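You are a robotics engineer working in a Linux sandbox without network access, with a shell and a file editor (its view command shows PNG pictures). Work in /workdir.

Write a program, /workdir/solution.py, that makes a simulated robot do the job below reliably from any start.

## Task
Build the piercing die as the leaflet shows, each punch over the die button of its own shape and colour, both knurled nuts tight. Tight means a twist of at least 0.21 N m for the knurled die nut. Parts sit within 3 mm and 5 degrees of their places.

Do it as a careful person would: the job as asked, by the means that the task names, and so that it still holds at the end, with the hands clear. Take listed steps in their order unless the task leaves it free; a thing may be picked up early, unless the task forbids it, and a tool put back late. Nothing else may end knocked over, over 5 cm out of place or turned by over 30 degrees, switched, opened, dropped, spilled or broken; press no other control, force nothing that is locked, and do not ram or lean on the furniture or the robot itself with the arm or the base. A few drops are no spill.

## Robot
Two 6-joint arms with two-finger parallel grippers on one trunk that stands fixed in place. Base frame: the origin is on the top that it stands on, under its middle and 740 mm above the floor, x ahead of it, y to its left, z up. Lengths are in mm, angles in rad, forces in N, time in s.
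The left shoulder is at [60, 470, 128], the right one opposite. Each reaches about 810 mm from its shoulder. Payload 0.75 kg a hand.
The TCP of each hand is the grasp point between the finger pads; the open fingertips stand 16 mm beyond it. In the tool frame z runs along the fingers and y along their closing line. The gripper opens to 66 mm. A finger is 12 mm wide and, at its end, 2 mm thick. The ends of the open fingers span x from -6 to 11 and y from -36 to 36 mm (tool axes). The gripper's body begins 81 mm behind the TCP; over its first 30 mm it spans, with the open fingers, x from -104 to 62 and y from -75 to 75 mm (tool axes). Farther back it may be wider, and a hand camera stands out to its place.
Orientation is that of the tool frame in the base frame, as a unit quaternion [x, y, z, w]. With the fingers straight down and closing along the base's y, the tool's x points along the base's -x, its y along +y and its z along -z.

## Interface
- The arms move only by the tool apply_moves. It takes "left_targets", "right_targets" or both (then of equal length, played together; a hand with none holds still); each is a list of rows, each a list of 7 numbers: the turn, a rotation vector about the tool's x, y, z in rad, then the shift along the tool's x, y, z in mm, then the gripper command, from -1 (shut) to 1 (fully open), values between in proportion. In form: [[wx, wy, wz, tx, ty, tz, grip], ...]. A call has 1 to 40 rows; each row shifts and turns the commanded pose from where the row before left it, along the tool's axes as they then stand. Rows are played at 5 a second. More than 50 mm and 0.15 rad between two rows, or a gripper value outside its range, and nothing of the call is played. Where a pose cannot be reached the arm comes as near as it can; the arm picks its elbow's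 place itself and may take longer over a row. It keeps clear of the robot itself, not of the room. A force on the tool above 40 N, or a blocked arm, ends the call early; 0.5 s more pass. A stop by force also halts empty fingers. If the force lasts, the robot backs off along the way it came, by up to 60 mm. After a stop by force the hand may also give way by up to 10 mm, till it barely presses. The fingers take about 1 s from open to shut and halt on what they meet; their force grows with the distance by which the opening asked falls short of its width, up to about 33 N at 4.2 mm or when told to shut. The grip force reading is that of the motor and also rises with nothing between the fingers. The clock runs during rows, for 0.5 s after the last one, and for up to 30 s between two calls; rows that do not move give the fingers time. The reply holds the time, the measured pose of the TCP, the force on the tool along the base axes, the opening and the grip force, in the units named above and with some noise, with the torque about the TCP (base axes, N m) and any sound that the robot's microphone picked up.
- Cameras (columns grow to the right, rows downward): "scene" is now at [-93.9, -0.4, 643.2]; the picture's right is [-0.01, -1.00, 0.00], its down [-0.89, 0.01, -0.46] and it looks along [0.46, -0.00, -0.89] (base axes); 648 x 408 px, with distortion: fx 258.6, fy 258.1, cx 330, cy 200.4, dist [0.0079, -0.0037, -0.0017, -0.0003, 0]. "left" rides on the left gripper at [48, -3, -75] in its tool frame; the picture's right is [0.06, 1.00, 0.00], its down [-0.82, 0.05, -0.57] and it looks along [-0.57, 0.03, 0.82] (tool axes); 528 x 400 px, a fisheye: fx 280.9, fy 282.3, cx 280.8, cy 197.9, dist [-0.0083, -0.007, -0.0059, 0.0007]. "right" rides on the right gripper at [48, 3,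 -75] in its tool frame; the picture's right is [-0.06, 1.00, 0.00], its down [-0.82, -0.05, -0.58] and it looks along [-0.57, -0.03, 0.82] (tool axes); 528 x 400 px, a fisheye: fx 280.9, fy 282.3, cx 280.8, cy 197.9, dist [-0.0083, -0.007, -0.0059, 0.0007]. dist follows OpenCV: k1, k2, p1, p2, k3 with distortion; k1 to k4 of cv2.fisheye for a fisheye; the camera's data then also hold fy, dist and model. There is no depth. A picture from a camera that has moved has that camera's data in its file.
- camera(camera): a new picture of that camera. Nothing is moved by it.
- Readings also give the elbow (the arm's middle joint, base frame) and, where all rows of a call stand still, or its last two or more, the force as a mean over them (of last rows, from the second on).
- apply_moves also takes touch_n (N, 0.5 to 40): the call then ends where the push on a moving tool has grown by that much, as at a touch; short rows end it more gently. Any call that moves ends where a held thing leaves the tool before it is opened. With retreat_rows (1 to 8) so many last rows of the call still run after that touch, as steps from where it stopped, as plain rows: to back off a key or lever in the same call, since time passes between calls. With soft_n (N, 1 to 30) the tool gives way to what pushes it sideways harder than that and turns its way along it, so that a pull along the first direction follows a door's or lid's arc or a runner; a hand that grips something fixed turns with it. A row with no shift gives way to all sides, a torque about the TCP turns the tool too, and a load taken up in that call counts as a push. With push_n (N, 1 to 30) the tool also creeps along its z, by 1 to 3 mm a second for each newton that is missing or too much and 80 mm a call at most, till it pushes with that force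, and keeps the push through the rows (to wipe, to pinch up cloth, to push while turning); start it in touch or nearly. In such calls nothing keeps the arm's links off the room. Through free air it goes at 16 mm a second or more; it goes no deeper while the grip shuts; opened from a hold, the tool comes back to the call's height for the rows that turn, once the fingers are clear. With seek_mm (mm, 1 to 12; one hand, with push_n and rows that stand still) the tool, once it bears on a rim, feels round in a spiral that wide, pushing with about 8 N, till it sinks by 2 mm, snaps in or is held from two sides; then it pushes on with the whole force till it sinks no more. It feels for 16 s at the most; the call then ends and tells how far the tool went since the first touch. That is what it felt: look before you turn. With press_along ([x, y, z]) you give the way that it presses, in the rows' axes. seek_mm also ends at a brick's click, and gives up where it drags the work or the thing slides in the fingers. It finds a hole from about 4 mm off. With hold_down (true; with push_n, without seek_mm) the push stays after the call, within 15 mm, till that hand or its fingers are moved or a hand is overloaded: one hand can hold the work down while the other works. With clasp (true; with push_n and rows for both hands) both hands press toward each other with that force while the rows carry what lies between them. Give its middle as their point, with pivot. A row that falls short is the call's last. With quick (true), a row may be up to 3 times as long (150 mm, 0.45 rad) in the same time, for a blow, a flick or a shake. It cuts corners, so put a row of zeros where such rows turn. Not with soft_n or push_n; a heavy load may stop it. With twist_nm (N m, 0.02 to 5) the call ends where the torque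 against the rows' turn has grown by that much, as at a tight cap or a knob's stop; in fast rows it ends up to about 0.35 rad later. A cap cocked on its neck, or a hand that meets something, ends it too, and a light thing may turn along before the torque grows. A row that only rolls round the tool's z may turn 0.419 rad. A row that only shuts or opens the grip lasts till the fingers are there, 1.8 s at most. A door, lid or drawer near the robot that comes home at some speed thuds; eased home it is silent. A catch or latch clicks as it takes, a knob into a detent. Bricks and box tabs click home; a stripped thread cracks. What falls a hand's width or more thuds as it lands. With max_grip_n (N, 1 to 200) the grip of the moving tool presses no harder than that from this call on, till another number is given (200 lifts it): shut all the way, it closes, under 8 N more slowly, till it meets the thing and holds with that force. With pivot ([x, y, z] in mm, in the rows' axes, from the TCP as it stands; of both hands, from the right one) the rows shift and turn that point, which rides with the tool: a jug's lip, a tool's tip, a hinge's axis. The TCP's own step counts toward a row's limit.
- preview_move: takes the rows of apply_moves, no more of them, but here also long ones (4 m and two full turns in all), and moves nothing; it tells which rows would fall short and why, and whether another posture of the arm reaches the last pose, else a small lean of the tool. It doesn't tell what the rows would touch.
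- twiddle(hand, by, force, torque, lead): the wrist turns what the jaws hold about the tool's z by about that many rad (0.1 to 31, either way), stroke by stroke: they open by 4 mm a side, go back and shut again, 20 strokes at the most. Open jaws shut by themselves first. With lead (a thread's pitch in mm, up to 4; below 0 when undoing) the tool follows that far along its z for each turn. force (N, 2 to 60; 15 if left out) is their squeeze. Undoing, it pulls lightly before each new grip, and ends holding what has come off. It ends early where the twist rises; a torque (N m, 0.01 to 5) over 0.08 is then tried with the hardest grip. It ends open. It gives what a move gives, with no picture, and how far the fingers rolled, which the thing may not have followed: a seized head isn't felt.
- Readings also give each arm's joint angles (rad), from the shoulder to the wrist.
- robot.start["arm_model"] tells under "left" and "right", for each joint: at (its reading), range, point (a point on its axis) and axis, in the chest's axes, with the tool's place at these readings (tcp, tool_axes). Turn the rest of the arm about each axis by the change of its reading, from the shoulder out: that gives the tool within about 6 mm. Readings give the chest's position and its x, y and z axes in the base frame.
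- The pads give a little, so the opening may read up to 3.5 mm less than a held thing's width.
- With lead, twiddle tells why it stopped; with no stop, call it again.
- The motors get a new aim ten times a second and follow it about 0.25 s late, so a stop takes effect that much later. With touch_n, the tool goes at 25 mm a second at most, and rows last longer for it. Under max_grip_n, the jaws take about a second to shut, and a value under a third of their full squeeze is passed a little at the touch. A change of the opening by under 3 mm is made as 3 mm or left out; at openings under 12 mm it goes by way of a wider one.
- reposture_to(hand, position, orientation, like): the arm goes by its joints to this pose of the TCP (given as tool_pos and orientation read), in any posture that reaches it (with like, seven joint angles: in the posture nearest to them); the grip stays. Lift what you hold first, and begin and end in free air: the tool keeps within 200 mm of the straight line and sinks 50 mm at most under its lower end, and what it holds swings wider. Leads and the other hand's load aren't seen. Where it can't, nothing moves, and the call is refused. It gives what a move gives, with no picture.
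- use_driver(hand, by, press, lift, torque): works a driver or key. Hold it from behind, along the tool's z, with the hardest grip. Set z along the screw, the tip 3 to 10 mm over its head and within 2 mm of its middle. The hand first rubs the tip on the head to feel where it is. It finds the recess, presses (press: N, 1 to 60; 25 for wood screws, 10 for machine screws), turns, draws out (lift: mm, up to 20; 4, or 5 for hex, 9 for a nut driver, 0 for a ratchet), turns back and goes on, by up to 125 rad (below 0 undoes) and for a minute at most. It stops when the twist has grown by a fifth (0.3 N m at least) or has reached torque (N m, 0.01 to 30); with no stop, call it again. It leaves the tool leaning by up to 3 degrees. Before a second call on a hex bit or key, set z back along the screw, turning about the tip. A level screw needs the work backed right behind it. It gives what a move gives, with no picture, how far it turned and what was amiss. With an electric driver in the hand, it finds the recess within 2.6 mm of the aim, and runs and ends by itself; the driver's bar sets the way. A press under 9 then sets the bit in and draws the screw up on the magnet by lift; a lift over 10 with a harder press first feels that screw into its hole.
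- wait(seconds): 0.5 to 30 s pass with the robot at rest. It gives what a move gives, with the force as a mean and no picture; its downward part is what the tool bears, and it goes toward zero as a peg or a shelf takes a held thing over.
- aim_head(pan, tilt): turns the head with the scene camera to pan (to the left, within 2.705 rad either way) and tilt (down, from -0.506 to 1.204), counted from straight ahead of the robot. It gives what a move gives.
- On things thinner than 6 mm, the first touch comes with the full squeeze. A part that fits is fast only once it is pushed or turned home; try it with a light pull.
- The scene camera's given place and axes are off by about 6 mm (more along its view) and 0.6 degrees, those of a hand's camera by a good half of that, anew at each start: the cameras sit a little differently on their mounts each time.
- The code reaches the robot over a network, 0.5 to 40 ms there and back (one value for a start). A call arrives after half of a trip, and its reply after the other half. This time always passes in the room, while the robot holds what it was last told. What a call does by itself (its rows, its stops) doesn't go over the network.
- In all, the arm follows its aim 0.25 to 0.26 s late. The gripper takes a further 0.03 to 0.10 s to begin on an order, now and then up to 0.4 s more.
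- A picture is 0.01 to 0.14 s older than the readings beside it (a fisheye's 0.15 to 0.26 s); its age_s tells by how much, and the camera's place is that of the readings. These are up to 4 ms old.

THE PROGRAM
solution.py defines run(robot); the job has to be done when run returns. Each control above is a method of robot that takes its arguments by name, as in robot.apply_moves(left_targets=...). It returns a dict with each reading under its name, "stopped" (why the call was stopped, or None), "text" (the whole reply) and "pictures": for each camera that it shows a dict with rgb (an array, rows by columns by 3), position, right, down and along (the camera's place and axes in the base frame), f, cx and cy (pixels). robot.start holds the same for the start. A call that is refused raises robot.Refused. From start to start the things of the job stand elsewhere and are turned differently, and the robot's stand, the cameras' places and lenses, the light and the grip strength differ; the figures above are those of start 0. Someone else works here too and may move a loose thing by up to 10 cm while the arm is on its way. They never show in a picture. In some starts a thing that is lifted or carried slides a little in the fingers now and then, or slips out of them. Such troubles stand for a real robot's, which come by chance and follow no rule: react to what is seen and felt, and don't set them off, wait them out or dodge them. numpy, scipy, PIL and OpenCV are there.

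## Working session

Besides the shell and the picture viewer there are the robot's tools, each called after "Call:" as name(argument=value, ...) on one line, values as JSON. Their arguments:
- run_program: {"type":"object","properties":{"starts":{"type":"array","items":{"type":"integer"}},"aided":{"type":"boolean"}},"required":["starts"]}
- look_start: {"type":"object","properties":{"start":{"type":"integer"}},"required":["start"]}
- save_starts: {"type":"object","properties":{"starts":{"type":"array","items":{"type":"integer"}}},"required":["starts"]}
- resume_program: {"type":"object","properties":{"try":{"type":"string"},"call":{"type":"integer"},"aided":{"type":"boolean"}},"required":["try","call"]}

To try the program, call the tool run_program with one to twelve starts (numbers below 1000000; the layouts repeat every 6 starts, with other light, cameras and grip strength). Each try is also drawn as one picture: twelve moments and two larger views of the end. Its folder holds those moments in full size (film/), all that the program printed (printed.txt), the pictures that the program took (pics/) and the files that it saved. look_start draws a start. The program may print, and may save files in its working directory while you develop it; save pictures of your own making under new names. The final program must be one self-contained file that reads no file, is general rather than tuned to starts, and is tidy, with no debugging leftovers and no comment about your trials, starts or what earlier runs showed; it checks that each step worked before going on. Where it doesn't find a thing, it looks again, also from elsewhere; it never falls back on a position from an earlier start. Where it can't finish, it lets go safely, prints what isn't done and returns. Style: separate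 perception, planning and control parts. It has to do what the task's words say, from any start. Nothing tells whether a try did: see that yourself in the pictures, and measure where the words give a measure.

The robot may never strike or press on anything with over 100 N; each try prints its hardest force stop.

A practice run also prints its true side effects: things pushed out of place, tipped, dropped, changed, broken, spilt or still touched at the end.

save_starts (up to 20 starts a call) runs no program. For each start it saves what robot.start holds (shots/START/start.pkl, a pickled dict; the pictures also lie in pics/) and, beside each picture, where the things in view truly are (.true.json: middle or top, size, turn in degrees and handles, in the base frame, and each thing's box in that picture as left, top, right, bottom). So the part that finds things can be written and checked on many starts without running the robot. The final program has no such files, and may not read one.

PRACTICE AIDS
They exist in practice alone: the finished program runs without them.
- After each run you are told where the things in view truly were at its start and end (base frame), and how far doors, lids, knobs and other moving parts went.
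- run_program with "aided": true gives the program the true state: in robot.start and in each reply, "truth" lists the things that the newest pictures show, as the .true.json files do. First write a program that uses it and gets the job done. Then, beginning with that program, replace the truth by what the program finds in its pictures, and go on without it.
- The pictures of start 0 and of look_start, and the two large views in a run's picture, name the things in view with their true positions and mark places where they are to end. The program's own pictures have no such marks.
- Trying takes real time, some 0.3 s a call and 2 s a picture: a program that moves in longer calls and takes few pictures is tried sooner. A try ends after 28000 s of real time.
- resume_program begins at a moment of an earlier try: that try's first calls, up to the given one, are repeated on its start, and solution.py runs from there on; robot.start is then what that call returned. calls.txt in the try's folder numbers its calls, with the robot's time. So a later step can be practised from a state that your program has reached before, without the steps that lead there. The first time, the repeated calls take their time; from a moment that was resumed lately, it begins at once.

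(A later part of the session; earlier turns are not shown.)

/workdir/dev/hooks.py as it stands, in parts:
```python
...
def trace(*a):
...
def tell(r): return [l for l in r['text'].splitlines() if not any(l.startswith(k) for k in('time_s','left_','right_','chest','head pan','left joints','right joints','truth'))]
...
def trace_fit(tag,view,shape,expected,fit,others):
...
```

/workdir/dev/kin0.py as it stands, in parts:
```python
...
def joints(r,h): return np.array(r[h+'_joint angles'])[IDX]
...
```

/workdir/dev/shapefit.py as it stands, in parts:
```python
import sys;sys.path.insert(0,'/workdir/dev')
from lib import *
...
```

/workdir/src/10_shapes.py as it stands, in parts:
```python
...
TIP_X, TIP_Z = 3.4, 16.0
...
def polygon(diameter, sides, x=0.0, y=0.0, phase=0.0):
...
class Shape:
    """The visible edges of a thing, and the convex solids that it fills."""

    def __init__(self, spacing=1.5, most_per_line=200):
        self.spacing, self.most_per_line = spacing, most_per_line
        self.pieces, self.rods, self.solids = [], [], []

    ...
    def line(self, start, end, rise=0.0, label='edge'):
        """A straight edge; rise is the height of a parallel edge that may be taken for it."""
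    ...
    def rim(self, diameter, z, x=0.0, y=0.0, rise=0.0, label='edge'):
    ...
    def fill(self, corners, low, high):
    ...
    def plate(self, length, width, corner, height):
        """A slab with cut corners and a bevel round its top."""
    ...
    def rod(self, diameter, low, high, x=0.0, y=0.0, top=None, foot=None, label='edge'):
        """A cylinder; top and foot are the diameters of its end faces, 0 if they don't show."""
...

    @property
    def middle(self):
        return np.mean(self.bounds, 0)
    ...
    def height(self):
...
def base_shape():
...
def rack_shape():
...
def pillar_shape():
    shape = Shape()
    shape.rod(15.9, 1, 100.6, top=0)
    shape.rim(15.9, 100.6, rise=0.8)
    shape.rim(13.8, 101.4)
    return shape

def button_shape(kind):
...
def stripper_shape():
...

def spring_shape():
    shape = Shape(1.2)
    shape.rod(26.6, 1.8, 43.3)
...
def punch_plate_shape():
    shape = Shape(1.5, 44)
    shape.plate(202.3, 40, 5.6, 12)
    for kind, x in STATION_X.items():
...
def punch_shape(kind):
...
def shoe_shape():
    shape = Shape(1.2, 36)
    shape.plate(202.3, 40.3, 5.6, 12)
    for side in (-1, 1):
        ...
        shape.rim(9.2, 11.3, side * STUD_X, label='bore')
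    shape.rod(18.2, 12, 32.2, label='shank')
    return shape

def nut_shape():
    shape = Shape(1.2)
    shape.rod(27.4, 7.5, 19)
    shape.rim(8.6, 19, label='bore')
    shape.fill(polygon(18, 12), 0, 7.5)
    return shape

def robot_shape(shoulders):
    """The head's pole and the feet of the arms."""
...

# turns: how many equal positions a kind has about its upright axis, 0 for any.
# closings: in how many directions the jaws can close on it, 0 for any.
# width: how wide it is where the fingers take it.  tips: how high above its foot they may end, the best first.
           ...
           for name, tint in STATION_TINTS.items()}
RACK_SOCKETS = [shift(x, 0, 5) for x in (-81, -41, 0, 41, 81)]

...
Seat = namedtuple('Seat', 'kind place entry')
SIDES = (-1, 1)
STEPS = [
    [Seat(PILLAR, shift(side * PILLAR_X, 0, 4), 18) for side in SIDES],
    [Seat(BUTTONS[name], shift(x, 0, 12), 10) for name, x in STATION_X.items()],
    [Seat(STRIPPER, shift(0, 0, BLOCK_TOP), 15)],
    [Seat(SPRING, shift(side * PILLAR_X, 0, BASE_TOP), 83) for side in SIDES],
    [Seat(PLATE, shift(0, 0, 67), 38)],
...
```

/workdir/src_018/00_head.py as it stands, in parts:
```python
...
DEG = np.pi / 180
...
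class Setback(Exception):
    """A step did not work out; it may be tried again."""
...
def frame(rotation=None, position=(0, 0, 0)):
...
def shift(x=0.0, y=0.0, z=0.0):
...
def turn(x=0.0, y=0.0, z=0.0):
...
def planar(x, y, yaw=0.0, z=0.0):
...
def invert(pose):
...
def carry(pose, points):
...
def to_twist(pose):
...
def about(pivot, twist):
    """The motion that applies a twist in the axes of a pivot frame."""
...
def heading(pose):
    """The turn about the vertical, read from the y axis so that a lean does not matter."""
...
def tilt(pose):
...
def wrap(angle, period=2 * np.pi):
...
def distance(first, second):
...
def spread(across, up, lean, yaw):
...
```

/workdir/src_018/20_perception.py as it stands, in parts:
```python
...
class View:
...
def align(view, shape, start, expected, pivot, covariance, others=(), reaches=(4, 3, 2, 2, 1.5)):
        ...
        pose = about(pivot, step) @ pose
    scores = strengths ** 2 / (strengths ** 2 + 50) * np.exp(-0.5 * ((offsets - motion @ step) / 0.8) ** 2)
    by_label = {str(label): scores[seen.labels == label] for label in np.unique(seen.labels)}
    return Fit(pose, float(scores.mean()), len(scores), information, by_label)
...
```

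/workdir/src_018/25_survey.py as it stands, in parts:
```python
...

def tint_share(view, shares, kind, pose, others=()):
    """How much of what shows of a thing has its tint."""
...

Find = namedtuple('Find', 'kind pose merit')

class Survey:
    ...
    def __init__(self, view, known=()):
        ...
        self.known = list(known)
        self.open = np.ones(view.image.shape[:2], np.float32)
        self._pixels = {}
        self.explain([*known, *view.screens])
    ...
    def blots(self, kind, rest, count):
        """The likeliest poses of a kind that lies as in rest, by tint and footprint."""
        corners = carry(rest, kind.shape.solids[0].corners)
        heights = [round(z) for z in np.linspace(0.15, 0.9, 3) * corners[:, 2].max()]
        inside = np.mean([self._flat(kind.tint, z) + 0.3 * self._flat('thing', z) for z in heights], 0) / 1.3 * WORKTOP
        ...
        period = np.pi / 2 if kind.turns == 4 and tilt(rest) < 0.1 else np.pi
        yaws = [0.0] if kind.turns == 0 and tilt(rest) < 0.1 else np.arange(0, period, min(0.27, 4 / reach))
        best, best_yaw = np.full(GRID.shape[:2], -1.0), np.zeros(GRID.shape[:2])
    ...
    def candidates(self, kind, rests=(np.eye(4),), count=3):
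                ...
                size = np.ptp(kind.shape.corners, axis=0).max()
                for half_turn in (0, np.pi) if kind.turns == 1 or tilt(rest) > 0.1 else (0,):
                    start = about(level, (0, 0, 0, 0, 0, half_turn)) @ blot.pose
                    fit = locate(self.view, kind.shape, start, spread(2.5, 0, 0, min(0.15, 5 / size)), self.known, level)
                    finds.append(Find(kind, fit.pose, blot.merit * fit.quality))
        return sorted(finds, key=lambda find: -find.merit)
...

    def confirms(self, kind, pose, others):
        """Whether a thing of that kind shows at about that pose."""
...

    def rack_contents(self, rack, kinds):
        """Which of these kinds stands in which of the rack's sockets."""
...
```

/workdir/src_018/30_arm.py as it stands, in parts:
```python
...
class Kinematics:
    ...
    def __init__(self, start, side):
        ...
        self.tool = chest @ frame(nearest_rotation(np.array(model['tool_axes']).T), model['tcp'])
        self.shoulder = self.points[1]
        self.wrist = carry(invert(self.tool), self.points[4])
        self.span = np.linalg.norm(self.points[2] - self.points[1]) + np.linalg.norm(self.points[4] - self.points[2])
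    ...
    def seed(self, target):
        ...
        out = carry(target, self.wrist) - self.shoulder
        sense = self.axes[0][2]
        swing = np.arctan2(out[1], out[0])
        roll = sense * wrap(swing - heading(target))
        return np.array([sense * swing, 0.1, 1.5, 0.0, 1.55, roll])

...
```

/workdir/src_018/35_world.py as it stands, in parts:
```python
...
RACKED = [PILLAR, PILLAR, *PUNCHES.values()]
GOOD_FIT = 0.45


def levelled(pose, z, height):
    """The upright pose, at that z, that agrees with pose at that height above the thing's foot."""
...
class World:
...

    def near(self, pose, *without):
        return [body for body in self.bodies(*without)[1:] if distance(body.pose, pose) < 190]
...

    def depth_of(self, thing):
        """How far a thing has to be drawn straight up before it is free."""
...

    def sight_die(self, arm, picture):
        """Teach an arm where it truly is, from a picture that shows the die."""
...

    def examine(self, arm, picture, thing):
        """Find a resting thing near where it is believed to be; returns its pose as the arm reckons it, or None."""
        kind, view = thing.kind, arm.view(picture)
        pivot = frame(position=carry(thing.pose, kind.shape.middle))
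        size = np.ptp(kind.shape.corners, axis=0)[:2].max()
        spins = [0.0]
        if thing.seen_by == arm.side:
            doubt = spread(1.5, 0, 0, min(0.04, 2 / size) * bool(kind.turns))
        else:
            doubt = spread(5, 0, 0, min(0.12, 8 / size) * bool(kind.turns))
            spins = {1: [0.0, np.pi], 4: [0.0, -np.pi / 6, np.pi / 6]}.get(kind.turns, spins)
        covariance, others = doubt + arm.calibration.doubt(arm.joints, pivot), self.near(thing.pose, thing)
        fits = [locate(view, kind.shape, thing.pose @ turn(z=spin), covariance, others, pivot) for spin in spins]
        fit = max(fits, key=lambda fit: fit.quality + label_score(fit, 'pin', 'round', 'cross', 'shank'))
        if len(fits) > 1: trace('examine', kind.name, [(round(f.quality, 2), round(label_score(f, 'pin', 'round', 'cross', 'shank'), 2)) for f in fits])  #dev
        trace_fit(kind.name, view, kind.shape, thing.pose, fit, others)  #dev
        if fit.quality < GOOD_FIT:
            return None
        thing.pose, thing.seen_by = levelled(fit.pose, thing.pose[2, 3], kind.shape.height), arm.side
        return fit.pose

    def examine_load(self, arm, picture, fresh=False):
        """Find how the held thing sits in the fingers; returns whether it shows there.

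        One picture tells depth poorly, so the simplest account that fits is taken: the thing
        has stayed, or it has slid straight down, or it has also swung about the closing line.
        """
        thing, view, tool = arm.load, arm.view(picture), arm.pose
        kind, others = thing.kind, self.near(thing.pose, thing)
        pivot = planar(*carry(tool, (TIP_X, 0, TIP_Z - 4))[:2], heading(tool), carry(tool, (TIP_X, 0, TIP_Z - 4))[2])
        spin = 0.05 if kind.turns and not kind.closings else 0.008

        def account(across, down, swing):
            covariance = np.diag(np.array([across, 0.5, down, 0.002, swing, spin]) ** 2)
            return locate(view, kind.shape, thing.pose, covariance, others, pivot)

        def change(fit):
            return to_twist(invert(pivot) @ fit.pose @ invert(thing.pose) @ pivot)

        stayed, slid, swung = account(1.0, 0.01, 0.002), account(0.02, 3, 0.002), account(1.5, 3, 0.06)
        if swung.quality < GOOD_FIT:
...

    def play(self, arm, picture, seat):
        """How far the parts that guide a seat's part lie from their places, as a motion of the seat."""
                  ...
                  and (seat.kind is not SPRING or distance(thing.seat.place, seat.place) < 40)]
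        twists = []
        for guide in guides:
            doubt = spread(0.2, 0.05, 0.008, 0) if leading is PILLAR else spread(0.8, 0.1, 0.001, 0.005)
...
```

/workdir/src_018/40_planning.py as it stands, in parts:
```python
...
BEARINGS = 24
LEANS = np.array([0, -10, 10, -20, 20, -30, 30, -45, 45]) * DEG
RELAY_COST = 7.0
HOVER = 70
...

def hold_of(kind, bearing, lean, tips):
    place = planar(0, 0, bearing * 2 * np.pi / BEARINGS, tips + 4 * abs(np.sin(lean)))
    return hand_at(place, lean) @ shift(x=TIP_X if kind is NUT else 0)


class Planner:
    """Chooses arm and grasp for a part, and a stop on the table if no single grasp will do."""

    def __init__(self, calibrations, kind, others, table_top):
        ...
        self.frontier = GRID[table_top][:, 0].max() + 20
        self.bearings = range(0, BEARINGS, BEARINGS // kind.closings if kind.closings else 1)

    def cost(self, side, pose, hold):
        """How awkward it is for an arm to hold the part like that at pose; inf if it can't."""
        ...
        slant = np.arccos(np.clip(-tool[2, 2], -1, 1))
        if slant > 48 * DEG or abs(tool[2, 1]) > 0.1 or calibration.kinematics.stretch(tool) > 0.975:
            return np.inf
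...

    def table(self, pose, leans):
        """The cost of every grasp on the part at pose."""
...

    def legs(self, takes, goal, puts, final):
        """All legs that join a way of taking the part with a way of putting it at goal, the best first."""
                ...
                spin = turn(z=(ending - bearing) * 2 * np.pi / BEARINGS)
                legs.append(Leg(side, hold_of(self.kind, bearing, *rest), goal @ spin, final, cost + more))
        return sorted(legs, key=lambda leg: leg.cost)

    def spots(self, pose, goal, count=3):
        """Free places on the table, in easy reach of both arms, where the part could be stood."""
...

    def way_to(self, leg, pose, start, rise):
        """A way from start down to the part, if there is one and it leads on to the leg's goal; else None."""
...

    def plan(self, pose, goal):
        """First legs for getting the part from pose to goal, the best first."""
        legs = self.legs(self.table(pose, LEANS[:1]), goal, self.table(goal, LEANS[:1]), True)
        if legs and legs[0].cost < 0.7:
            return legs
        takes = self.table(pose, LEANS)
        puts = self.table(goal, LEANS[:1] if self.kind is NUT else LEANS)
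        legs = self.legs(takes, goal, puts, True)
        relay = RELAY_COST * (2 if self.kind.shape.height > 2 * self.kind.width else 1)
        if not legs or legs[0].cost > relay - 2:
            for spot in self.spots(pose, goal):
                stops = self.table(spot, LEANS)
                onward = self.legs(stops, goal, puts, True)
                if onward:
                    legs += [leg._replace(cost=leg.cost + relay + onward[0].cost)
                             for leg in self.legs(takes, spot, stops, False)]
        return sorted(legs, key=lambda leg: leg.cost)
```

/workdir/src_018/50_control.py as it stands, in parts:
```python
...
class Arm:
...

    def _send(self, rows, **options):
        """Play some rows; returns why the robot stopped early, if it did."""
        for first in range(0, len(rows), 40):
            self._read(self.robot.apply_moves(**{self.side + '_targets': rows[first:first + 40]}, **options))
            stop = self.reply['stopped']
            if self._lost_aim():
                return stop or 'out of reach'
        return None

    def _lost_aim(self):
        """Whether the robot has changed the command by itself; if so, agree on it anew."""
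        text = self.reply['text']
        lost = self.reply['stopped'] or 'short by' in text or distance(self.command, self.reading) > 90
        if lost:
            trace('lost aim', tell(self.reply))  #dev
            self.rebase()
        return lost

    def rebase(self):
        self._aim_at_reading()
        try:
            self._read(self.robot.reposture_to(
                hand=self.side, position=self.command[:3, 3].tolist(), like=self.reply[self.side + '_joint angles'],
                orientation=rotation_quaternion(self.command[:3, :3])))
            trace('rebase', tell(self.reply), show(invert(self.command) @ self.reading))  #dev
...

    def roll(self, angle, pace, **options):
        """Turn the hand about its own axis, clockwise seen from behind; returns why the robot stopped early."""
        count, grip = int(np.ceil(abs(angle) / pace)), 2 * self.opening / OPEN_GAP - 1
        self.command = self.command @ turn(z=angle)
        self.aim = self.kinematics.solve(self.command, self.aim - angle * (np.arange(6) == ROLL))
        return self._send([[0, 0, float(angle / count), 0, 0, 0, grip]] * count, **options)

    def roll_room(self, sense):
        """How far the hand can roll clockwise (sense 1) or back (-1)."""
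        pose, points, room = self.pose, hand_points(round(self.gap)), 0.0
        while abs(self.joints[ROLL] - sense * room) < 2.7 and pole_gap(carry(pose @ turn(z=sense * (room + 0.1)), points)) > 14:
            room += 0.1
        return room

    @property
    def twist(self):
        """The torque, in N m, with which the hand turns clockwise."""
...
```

```bash
cd /workdir; cat > /tmp/ed.py <<'E'
class Ed:
    def __init__(s,f): s.f='/workdir/src/'+f;s.s=open(s.f).read()
    def rep(s,a,b):
        assert s.s.count(a)==1,(s.s.count(a),a)
        s.s=s.s.replace(a,b);return s
    def cut(s,a,b,new):
        i=s.s.index(a);j=s.s.index(b,i) if b else len(s.s)
        s.s=s.s[:i]+new+s.s[j:];return s
    def save(s): open(s.f,'w').write(s.s)
E
cp /tmp/ed.py dev/ed.py; python3 - <<'E'
import sys;sys.path.insert(0,'/workdir/dev')
from ed import Ed
e=Ed('10_shapes.py')
e.rep("    shape.rod(15.9, 1, 100.6, top=0)\n    shape.rim(15.9, 100.6, rise=0.8)\n    shape.rim(13.8, 101.4)\n","    shape.rod(15.9, 1.5, 99.6, top=0)\n    shape.rim(15.9, 99.6, rise=2)\n    shape.rim(13.8, 101.4)\n    shape.fill(polygon(13.8, 12), 0, 101.4)\n")
e.rep("shape.plate(202.3, 40.3,","shape.plate(202.3, 40,")
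e.rep("    shape.rod(18.2, 12, 32.2, label='shank')","    shape.rod(18.4, 12, 31.5)\n    shape.rim(16.8, 32.6)")
e.rep('''    """The visible edges of a thing, and the convex solids that it fills."""

    def __init__(self, spacing=1.5, most_per_line=200):
        self.spacing, self.most_per_line = spacing, most_per_line
''','''    """The visible edges of a thing, true to within its roughness, and the convex solids that it fills."""

    def __init__(self, spacing=1.5, most_per_line=200, roughness=0.0):
        self.spacing, self.most_per_line, self.roughness = spacing, most_per_line, roughness
''')
e.rep("def spring_shape():\n    shape = Shape(1.2)","def spring_shape():\n    shape = Shape(1.2, roughness=0.4)")
e.rep("def nut_shape():\n    shape = Shape(1.2)","def nut_shape():\n    shape = Shape(1.2, roughness=0.15)")
e.rep("    shape.fill(polygon(18, 12), 0, 7.5)\n","    shape.rod(18, 0, 7.5, top=0)\n")
e.cut("\n# turns: how many","RACK_SOCKETS",'''def toppled(degrees, height, spin=0.0):
    """The pose of a part that has fallen over, with the middle of its foot at that height."""
    return shift(z=height) @ turn(y=degrees * DEG) @ turn(z=spin * DEG)


# turns: how many equal positions a kind has about its upright axis, 0 for any.
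# closings: in how many directions the jaws can close on it, 0 for any.
# width: how wide it is where the fingers take it.  tips: how high above its foot they may end, the best first.
# falls: how it may come to lie.  reversible: whether either end may be its top.
Kind = namedtuple('Kind', 'name shape tint turns closings width tips mass falls reversible',
                  defaults=(0, (), 0, (), False))

BASE = Kind('die base', base_shape(), 'light', 1, 0)
RACK = Kind('rack', rack_shape(), 'cream', 2, 0)
PILLAR = Kind('pillar', pillar_shape(), 'metal', 0, 0, 16, (52, 68, 84), 0.15, [toppled(90, 8)], True)
STRIPPER = Kind('stripper', stripper_shape(), 'bronze', 1, 2, 42, (2,), 0.2)
SPRING = Kind('spring', spring_shape(), 'red', 0, 0, 27, (27,), 0.05, [toppled(90, 13.5)], True)
PLATE = Kind('punch plate', punch_plate_shape(), 'light', 1, 2, 40, (2.2,), 0.3)
SHOE = Kind('top shoe', shoe_shape(), 'blue', 2, 2, 40, (2.2,), 0.3)
NUT = Kind('nut', nut_shape(), 'dark', 0, 0, 27.5, (7.5,), 0.04, [toppled(90, 13.8), toppled(180, 19)])
STATION_TINTS = {'round': 'yellow', 'diamond': 'dark', 'cross': 'blue'}
PUNCH_FALLS = {'round': [toppled(84, 6.8)], 'diamond': [toppled(83, 6.1, 45)],
               'cross': [toppled(85.5, 7.9), toppled(85.5, 8.1, 45)]}
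BUTTONS = {name: Kind(name + ' button', button_shape(name), tint, 4, 4, 24, (8.5,), 0.05, [toppled(90, 12)], True)
           for name, tint in STATION_TINTS.items()}
PUNCHES = {name: Kind(name + ' punch', punch_shape(name), tint, 0 if name == 'round' else 4, 0, 22, (42,), 0.05,
                      PUNCH_FALLS[name]) for name, tint in STATION_TINTS.items()}
''')
e.save()
e=Ed('20_perception.py')
e.rep("    scores = strengths ** 2 / (strengths ** 2 + 50) * np.exp(-0.5 * ((offsets - motion @ step) / 0.8) ** 2)\n",
"    blur = np.hypot(0.8, shape.roughness * view.picture['f'] / distance(view.pose, pose))\n    scores = strengths ** 2 / (strengths ** 2 + 50) * np.exp(-0.5 * ((offsets - motion @ step) / blur) ** 2)\n")
e.save()

e=Ed('25_survey.py')
e.rep("Find = namedtuple('Find', 'kind pose merit')","Find = namedtuple('Find', 'kind pose merit quality', defaults=(0.0,))")
e.rep("        self.open = np.ones(view.image.shape[:2], np.float32)\n","        self.open = np.float32(view.covers(np.indices(view.image.shape[1::-1]).T, 0))\n")
e.rep("        corners = carry(rest, kind.shape.solids[0].corners)\n","        corners = carry(rest, kind.shape.corners if kind.falls else kind.shape.solids[0].corners)\n        shift_to_middle = shift(*-carry(rest, kind.shape.middle) * (1, 1, 0))\n        rest, corners = shift_to_middle @ rest, carry(shift_to_middle, corners)\n")
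e.rep("        yaws = [0.0] if kind.turns == 0 and tilt(rest) < 0.1 else","        yaws = [0.0] if kind.turns == 0 and abs(rest[2, 2]) > 0.9 else")
e.rep("(0, np.pi) if kind.turns == 1 or tilt(rest) > 0.1 else (0,):","(0, np.pi) if kind.turns == 1 or abs(rest[2, 2]) < 0.9 else (0,):")
e.rep("finds.append(Find(kind, fit.pose, blot.merit * fit.quality))","finds.append(Find(kind, fit.pose, blot.merit * fit.quality, fit.quality * (fit.count > 20)))")
e.cut("    def confirms(","    def rack_contents","")
e.cut("def tint_share(view","Find = namedtuple","")
e.save()

e=Ed('35_world.py')
e.cut("def levelled(","    def near(",'''def kept_level(old, new, point):
    """The old pose, slid and turned on its support until a point of the thing is in line with the new pose's."""
    start, end = carry(old, point), carry(new, point)
    return planar(*end[:2], heading(new @ invert(old))) @ shift(*-start[:2]) @ old


class Thing:
    """A part, and what is known of its place.  A lost one keeps the pose where it was last known to be."""

    def __init__(self, kind, pose, lost=False):
        self.kind, self.pose, self.lost = kind, pose, lost
        self.seat = None
        self.tight = False
        self.seen_by = None
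        self.shunned = []

    @property
    def body(self):
        return Body(self.kind.shape, self.pose)

    @property
    def middle(self):
        return carry(self.pose, self.kind.shape.middle)

    @property
    def upright(self):
        return tilt(self.pose) < 0.3


class World:
    """The die, the rack and the parts.  The die, as the head first saw it, is the reference for all."""

    def __init__(self, shoulders):
        self.robot = Body(robot_shape(shoulders), np.eye(4))
        self.die = self.rack = None
        self.things = []
        self.table_top = None
        self.pin_scores = np.zeros(2)

    def bodies(self, *without):
        fixed = [self.robot, Body(BASE.shape, self.die), Body(RACK.shape, self.rack)] if self.things else [self.robot]
        return fixed + [thing.body for thing in self.things if thing not in without and not thing.lost]

''')
e.cut("    def depth_of(","    def sight_die",'''    def berth(self, thing):
        """The rack's socket or the die's seat that a thing is in or over, as a Seat in the base frame; or None."""
        berths = [seat._replace(place=self.die @ seat.place) for seats in STEPS for seat in self.vacant(seats)]
        berths += [Seat(kind, self.rack @ socket, RACK.shape.height - socket[2, 3])
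                   for kind, socket in product(RACKED, RACK_SOCKETS)]
        return next((berth for berth in berths if berth.kind is thing.kind and thing.upright
                     and np.linalg.norm((berth.place - thing.pose)[:2, 3]) < 14), None)

    def depth_of(self, thing):
        """How far a thing has to be drawn straight up before it is free."""
        berth = self.berth(thing)
        return max(0.0, berth.place[2, 3] + berth.entry - thing.pose[2, 3]) if berth else 0.0

    def survey(self, view):
        """Find everything in a picture from the head; a part that does not show counts as lost."""
        survey = Survey(view, [self.robot])
        finds = survey.share_out([BASE]) + survey.share_out([RACK, STRIPPER, PLATE, SHOE])
        places = {find.kind.name: find.pose for find in finds}
        if BASE.name not in places or RACK.name not in places:
            raise Setback('the die and the rack are not both in view')
        self.die, self.rack = places[BASE.name], places[RACK.name]
        finds += survey.rack_contents(self.rack, RACKED)
        finds += survey.share_out([SPRING, SPRING, NUT, NUT, *BUTTONS.values()])
        self.table_top = survey.table_top([find.pose for find in finds])
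        self.things = [Thing(kind, self.die, lost=True) for kind in STOCK]
        for find in finds:
            for thing in [thing for thing in self.things if thing.lost and thing.kind is find.kind][:1]:
                thing.pose, thing.lost = find.pose, False

    def search(self, view, thing):
        """Where in a view a lost thing might stand or lie on the table, the likeliest first."""
        finds = Survey(view, self.bodies()).candidates(thing.kind, [np.eye(4), *thing.kind.falls], 2)
        trace('search', thing.kind.name, *(f'{carry(f.pose, f.kind.shape.middle).round()} t{tilt(f.pose) / DEG:.0f} m{f.merit:.2f} q{f.quality:.2f};' for f in finds[:4]))  #dev
        if finds: trace_fit('search ' + thing.kind.name, view, thing.kind.shape, thing.pose, Fit(finds[0].pose, finds[0].quality, 0, 0, 0), self.near(finds[0].pose))  #dev
        return finds

    def search_berth(self, view, thing):
        """Whether a lost thing shows in the berth that it was last at; if so, it is lost no more."""
        berth = self.berth(thing)
        if berth:
            place = planar(*berth.place[:2, 3], heading(thing.pose), berth.place[2, 3])
            fits = [locate(view, thing.kind.shape, shift(z=depth) @ place, spread(1, 3, 0.03, 0.03), self.near(place))
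                    for depth in np.arange(0, berth.entry + 8, 8)]
            fit = max(fits, key=lambda fit: fit.quality)
            trace_fit('berth ' + thing.kind.name, view, thing.kind.shape, place, fit, self.near(place))  #dev
            if fit.quality > SURE_FIT and fit.count > 20:
                thing.pose, thing.lost = shift(z=max(0, (fit.pose - place)[2, 3])) @ place, False
        return not thing.lost

''')
e.rep("GOOD_FIT = 0.45\n","POOR_FIT, GOOD_FIT, SURE_FIT = 0.35, 0.45, 0.5\n")
e.cut("    def examine(self","    def play(",'''    def examine(self, arm, picture, thing):
        """Find a resting thing near where it is believed to be; returns its pose as the arm reckons it, or None."""
        kind, view, pivot = thing.kind, arm.view(picture), frame(position=thing.middle)
        size = np.ptp(carry(thing.pose, kind.shape.corners), axis=0)[:2].max()
        may_turn = bool(kind.closings) if abs(thing.pose[2, 2]) > 0.9 else True
        spins = [0.0]
        if thing.seen_by == arm.side:
            doubt = spread(1.5, 0, 0, min(0.04, 2 / size) * may_turn)
        else:
            doubt = spread(5, 0, 0, min(0.12, 8 / size) * may_turn)
            if kind.closings and thing.upright:
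                spins = {1: [0.0, np.pi], 4: [0.0, -np.pi / 6, np.pi / 6]}.get(kind.turns, spins)
        covariance, others = doubt + arm.calibration.doubt(arm.joints, pivot), self.near(thing.pose, thing)
        fits = [locate(view, kind.shape, thing.pose @ turn(z=spin), covariance, others, pivot) for spin in spins]
        fit = max(fits, key=lambda fit: fit.quality + label_score(fit, 'pin', 'round', 'cross'))
        trace_fit(kind.name, view, kind.shape, thing.pose, fit, others)  #dev
        if fit.quality < GOOD_FIT:
            return None
        thing.pose, thing.seen_by = kept_level(thing.pose, fit.pose, kind.shape.middle), arm.side
        return fit.pose

    def examine_load(self, arm, picture, fresh=False):
        """Find how the held thing sits in the fingers; returns whether it shows there.

        One picture tells depth poorly, so the simplest account that fits is taken: the thing
        has stayed, or it has slid straight down, or it has also swung about the closing line.
        """
        thing, view, tool = arm.load, arm.view(picture), arm.pose
        kind, others = thing.kind, self.near(thing.pose, thing)
        pads = carry(tool, (TIP_X, 0, TIP_Z - 4))
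        pivot = planar(*pads[:2], heading(tool), pads[2])
        keyed = kind.turns and not kind.closings and thing.upright and not fresh

        def account(across, down, swing):
            deviations = np.array([across, 0.5, down, 0.002, swing, 0.05 if keyed else 0.008])
            return locate(view, kind.shape, thing.pose, np.diag(deviations ** 2), others, pivot)

        fits = [account(0.8 if fresh else 0.03, 0.01, 0.001), account(0.01, 3, 0.001), account(0.15, 3, 0.06)]
        if max(fit.quality for fit in fits) < SURE_FIT:
            fits.append(account(3, 5, 0.2))
        fit = next(fit for fit in fits if fit.quality > max(fit.quality for fit in fits) - 0.09)
        trace('  load', ['stayed', 'SLID', 'SWUNG', 'WIDE'][[f is fit for f in fits].index(True)], [round(f.quality, 2) for f in fits], (to_twist(invert(pivot) @ fit.pose @ invert(thing.pose) @ pivot) / (1, 1, 1, DEG, DEG, DEG)).round(1))  #dev
        trace_fit('held ' + kind.name, view, kind.shape, thing.pose, fit, others)  #dev
        if fit.quality > POOR_FIT:
            arm.held = invert(tool) @ fit.pose
            arm.carry_load()
        return fit.quality > POOR_FIT

    def is_home(self, view, thing):
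        """Whether a thing shows at its pose, and not clearly better higher up or askew."""
        kind, others = thing.kind, self.near(self.die, thing)
        home, free = (locate(view, kind.shape, thing.pose, spread(0.6, up, lean, 0.03 * bool(kind.turns)), others)
                      for up, lean in ((0.3, 0.003), (4, 0.03)))
        trace_fit('seated ' + kind.name, view, kind.shape, thing.pose, home, others)  #dev
        trace_fit('free ' + kind.name, view, kind.shape, thing.pose, free, others)  #dev
        astray = (free.pose - thing.pose)[2, 3] > 3 or tilt(free.pose) > 4 * DEG
        return free.quality > POOR_FIT and (not astray or home.quality > free.quality - 0.12)

''')
e.cut("        twists = []\n",None,'''        view, twists = arm.view(picture), []
        for guide in guides:
            doubt = spread(0.2, 0.05, 0.008, 0) if leading is PILLAR else spread(0.8, 0.1, 0.001, 0.005)
            place = self.die @ guide.seat.place
            fit = locate(view, leading.shape, place, doubt, self.near(self.die, guide))
            trace_fit('guide ' + leading.name, view, leading.shape, place, fit, self.near(self.die, guide))  #dev
            if fit.quality > GOOD_FIT and fit.count > 20:
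                guide.pose = kept_level(place, fit.pose, (0, 0, leading.shape.height))
            twists.append([*(guide.pose - place)[:3, 3], 0, 0, heading(guide.pose @ invert(place)) * (leading is PLATE)])
        return about(frame(position=self.die[:3, 3]), np.mean(twists, 0)) if twists else np.eye(4)
''')
e.save()

e=Ed('40_planning.py')
e.rep("LEANS = np.array([0, -10, 10, -20, 20, -30, 30, -45, 45]) * DEG\n","LEANS = np.array([0, *(side * lean for lean in (10, 20, 30, 40, 50, 90, 130, 140) for side in SIDES)]) * DEG\n")
e.cut("def hold_of(","class Planner",'''def hold_of(kind, bearing, lean, tips):
    """The tool's pose in a part's frame.  Fingers that lean take it higher up and reach past its axis."""
    aslant = abs(np.sin(lean))
    place = planar(0, 0, bearing * 2 * np.pi / BEARINGS, tips + 4 * aslant + 3 * max(0, -np.cos(lean)))
    return hand_at(place, lean) @ shift(x=TIP_X if kind is NUT and not lean else 0, z=4 * aslant ** 4)


''')
e.rep("        self.bearings = range(0, BEARINGS, BEARINGS // kind.closings if kind.closings else 1)\n",
"""        bearings = range(0, BEARINGS, BEARINGS // kind.closings if kind.closings else 1)
        self.holds = {grasp: hold_of(kind, *grasp) for grasp in product(bearings, LEANS, kind.tips)}
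""")
e.rep("slant > 48 * DEG","slant > 53 * DEG")
e.cut("    def table(","    def legs(",'''    def table(self, pose, steepest=np.pi):
        """The cost of every grasp on the part at pose."""
        costs = {(side, bearing, lean, tips): 0.5 * self.kind.tips.index(tips) + self.cost(side, pose, hold)
                 for side, ((bearing, lean, tips), hold) in product(self.calibrations, self.holds.items())
                 if abs(lean) <= steepest}
        return {grasp: cost for grasp, cost in costs.items() if np.isfinite(cost)}

''')
e.rep("Leg(side, hold_of(self.kind, bearing, *rest), goal","Leg(side, self.holds[(bearing, *rest)], goal")
e.cut("    def spots(","    def way_to(",'''    def spots(self, yaws, count, rest=np.eye(4)):
        """Free places on the table, in easy reach of both arms, where the part could be put."""
        footprint = load_points(self.kind, rest) * (1, 1, 0)
        spots = []
        for x, y, yaw in product(range(90, 360, 15), range(-300, 301, 15), yaws):
            spot = planar(x, y, yaw)
            points = carry(spot, footprint)
            rows, columns = np.round(cells(points)).astype(int).T
            if self.chart.shortfall(points, 12) <= 0 and self.table_top[rows, columns].mean() > 0.9:
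                reach = max(distance(spot, frame(position=calibration.kinematics.shoulder))
                            for calibration in self.calibrations.values())
                crowding = sum(30 for margin in (20, 30) if self.chart.shortfall(points, margin) > 0)
                spots.append((reach + crowding + max(0, 120 - pole_gap(points)), spot))
        chosen = []
        for _, spot in sorted(spots, key=lambda pair: pair[0]):
            if len(chosen) < count and all(distance(spot, other) > 50 or abs(heading(invert(other) @ spot)) > 0.3
                                           for other in chosen):
                chosen.append(spot)
        return [spot @ rest for spot in chosen]

    def resting_places(self, side, hold):
        """Where an arm can put down the part that it holds: standing if that can be done, else lying."""
        places = []
        for rest in [np.eye(4), *self.kind.falls[:1]]:
            spots = self.spots(np.arange(12) * np.pi / 6, 60, rest)
            if rest[2, 2] < 0.9:
                spots = [spot @ turn(z=heading(hold) + half) for spot in spots for half in (0, np.pi)]
            costs = [self.cost(side, spot, hold) for spot in spots]
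            places += [spots[k] for k in np.argsort(costs)[:3] if np.isfinite(costs[k])]
        return places

''')
e.cut("    def plan(",None,'''    def plan(self, pose, goal):
        """First legs for getting the part from pose to goal, the best first."""
        legs = self.legs(self.table(pose, 0), goal, self.table(goal, 0), True)
        if legs and legs[0].cost < 0.7:
            return legs
        takes, puts = self.table(pose), self.table(goal, 0 if self.kind is NUT else np.pi)
        legs = self.legs(takes, goal, puts, True)
        relay = RELAY_COST * (2 if self.kind.shape.height > 2 * self.kind.width else 1)
        first, last = heading(pose), heading(goal)
        yaws = [first + share * wrap(last - first) for share in (0.5, 0.25, 0.75)] if self.kind.closings == 2 else [last]
        for spot in self.spots(yaws, 3) if not legs or legs[0].cost > relay - 2 else ():
            stops = self.table(spot)
            for onward in self.legs(stops, goal, puts, True)[:1]:
                legs += [leg._replace(cost=leg.cost + relay + onward.cost) for leg in self.legs(takes, spot, stops, False)]
        if tilt(pose) > 0.3 and len(legs) < 3:
            legs += self.turnings(takes, self.kind.falls[0] if pose[2, 2] < -0.9 else pose)
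        return sorted(legs, key=lambda leg: leg.cost)

    def turnings(self, takes, lying):
        """Legs that lay a fallen part where and how it can be stood up from."""
        legs = []
        for spot in self.spots(np.arange(6) * np.pi / 3, 12, shift(*-lying[:2, 3]) @ lying):
            for onward in sorted(self.table(spot, 1).values())[:1]:
                legs += [leg._replace(cost=leg.cost + 4 * RELAY_COST + onward)
                         for leg in self.legs(takes, spot, self.table(spot), False)]
        return legs
''')
e.save()

e=Ed('50_control.py')
e.cut("    def _send(","    def rebase(",'''    def _send(self, rows, **options):
        """Play some rows; returns why the robot stopped early, if it did."""
        stop = None
        while rows and not stop:
            try:
                self._read(self.robot.apply_moves(**{self.side + '_targets': rows[:40]}, **options))
                stop = self.reply['stopped'] or ('out of reach' if 'short by' in self.reply['text'] else None)
            except self.robot.Refused as refusal:
                stop = str(refusal)
            rows = rows[40:]
        if stop:
            trace('lost aim', tell(self.reply))  #dev
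            self.rebase()
        if self.load and not self.holds(self.load.kind.width):
            self.drop_load().lost = True
            raise Setback(f'a part has slipped out of the {self.side} hand')
        return stop

    def drop_load(self):
        """Count the hand as empty; returns what it held."""
        thing, self.load, self.calibration.payload = self.load, None, 0.0
        return thing

''')
e.rep("    def rebase(self):\n","    def rebase(self):\n        \"\"\"After a stop the robot has changed the command by itself: agree on it anew.\"\"\"\n")
e.cut("    def roll(self","    @property\n    def twist",'''    def roll(self, angle, pace, **options):
        """Turn the hand about its own axis, clockwise seen from behind; returns why the robot stopped early."""
        count, grip = int(abs(angle) / pace) + 1, 2 * self.opening / OPEN_GAP - 1
        self.command = self.command @ turn(z=angle)
        self.aim = self.kinematics.solve(self.command, self.aim + self.kinematics.sense * angle * (np.arange(6) == ROLL))
        return self._send([[0, 0, float(angle / count), 0, 0, 0, grip]] * count, **options)

    def roll_room(self, sense):
        """How far the hand can roll clockwise (sense 1) or back (-1)."""
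        pose, points, room = self.pose, hand_points(round(self.gap)), 0.0
        while (sense * self.kinematics.sense * self.joints[ROLL] + room < 2.6
               and pole_gap(carry(pose @ turn(z=sense * (room + 0.1)), points)) > 14):
            room += 0.1
        return room

''')
e.save()
e=Ed('30_arm.py')
e.rep("        self.shoulder = self.points[1]\n","        self.shoulder, self.sense = self.points[1], np.sign(self.axes[0][2])\n")
e.rep("""        sense = self.axes[0][2]
        swing = np.arctan2(out[1], out[0])
        roll = sense * wrap(swing - heading(target))
        return np.array([sense * swing, 0.1, 1.5, 0.0, 1.55, roll])""","""        swing = np.arctan2(out[1], out[0])
        return np.array([self.sense * swing, 0.1, 1.5, 0.0, 1.55, self.sense * wrap(swing - heading(target))])""")
e.save()
E
grep -n "levelled\|examine_seated\|resurvey\|confirms\|resting_place\b" src/*.py
```

```text
src/60_job.py:89:        if world.examine_seated(arm, picture, thing, aim, spread(0.6, 3, 0.02, 0.04 * bool(seat.kind.turns))) is None:
src/60_job.py:98:                arm.set_down(self.planner(arm.load).resting_place(arm.side, arm.load.pose, invert(arm.held)))
src/60_job.py:102:        self.world.resurvey(self.scene())
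```

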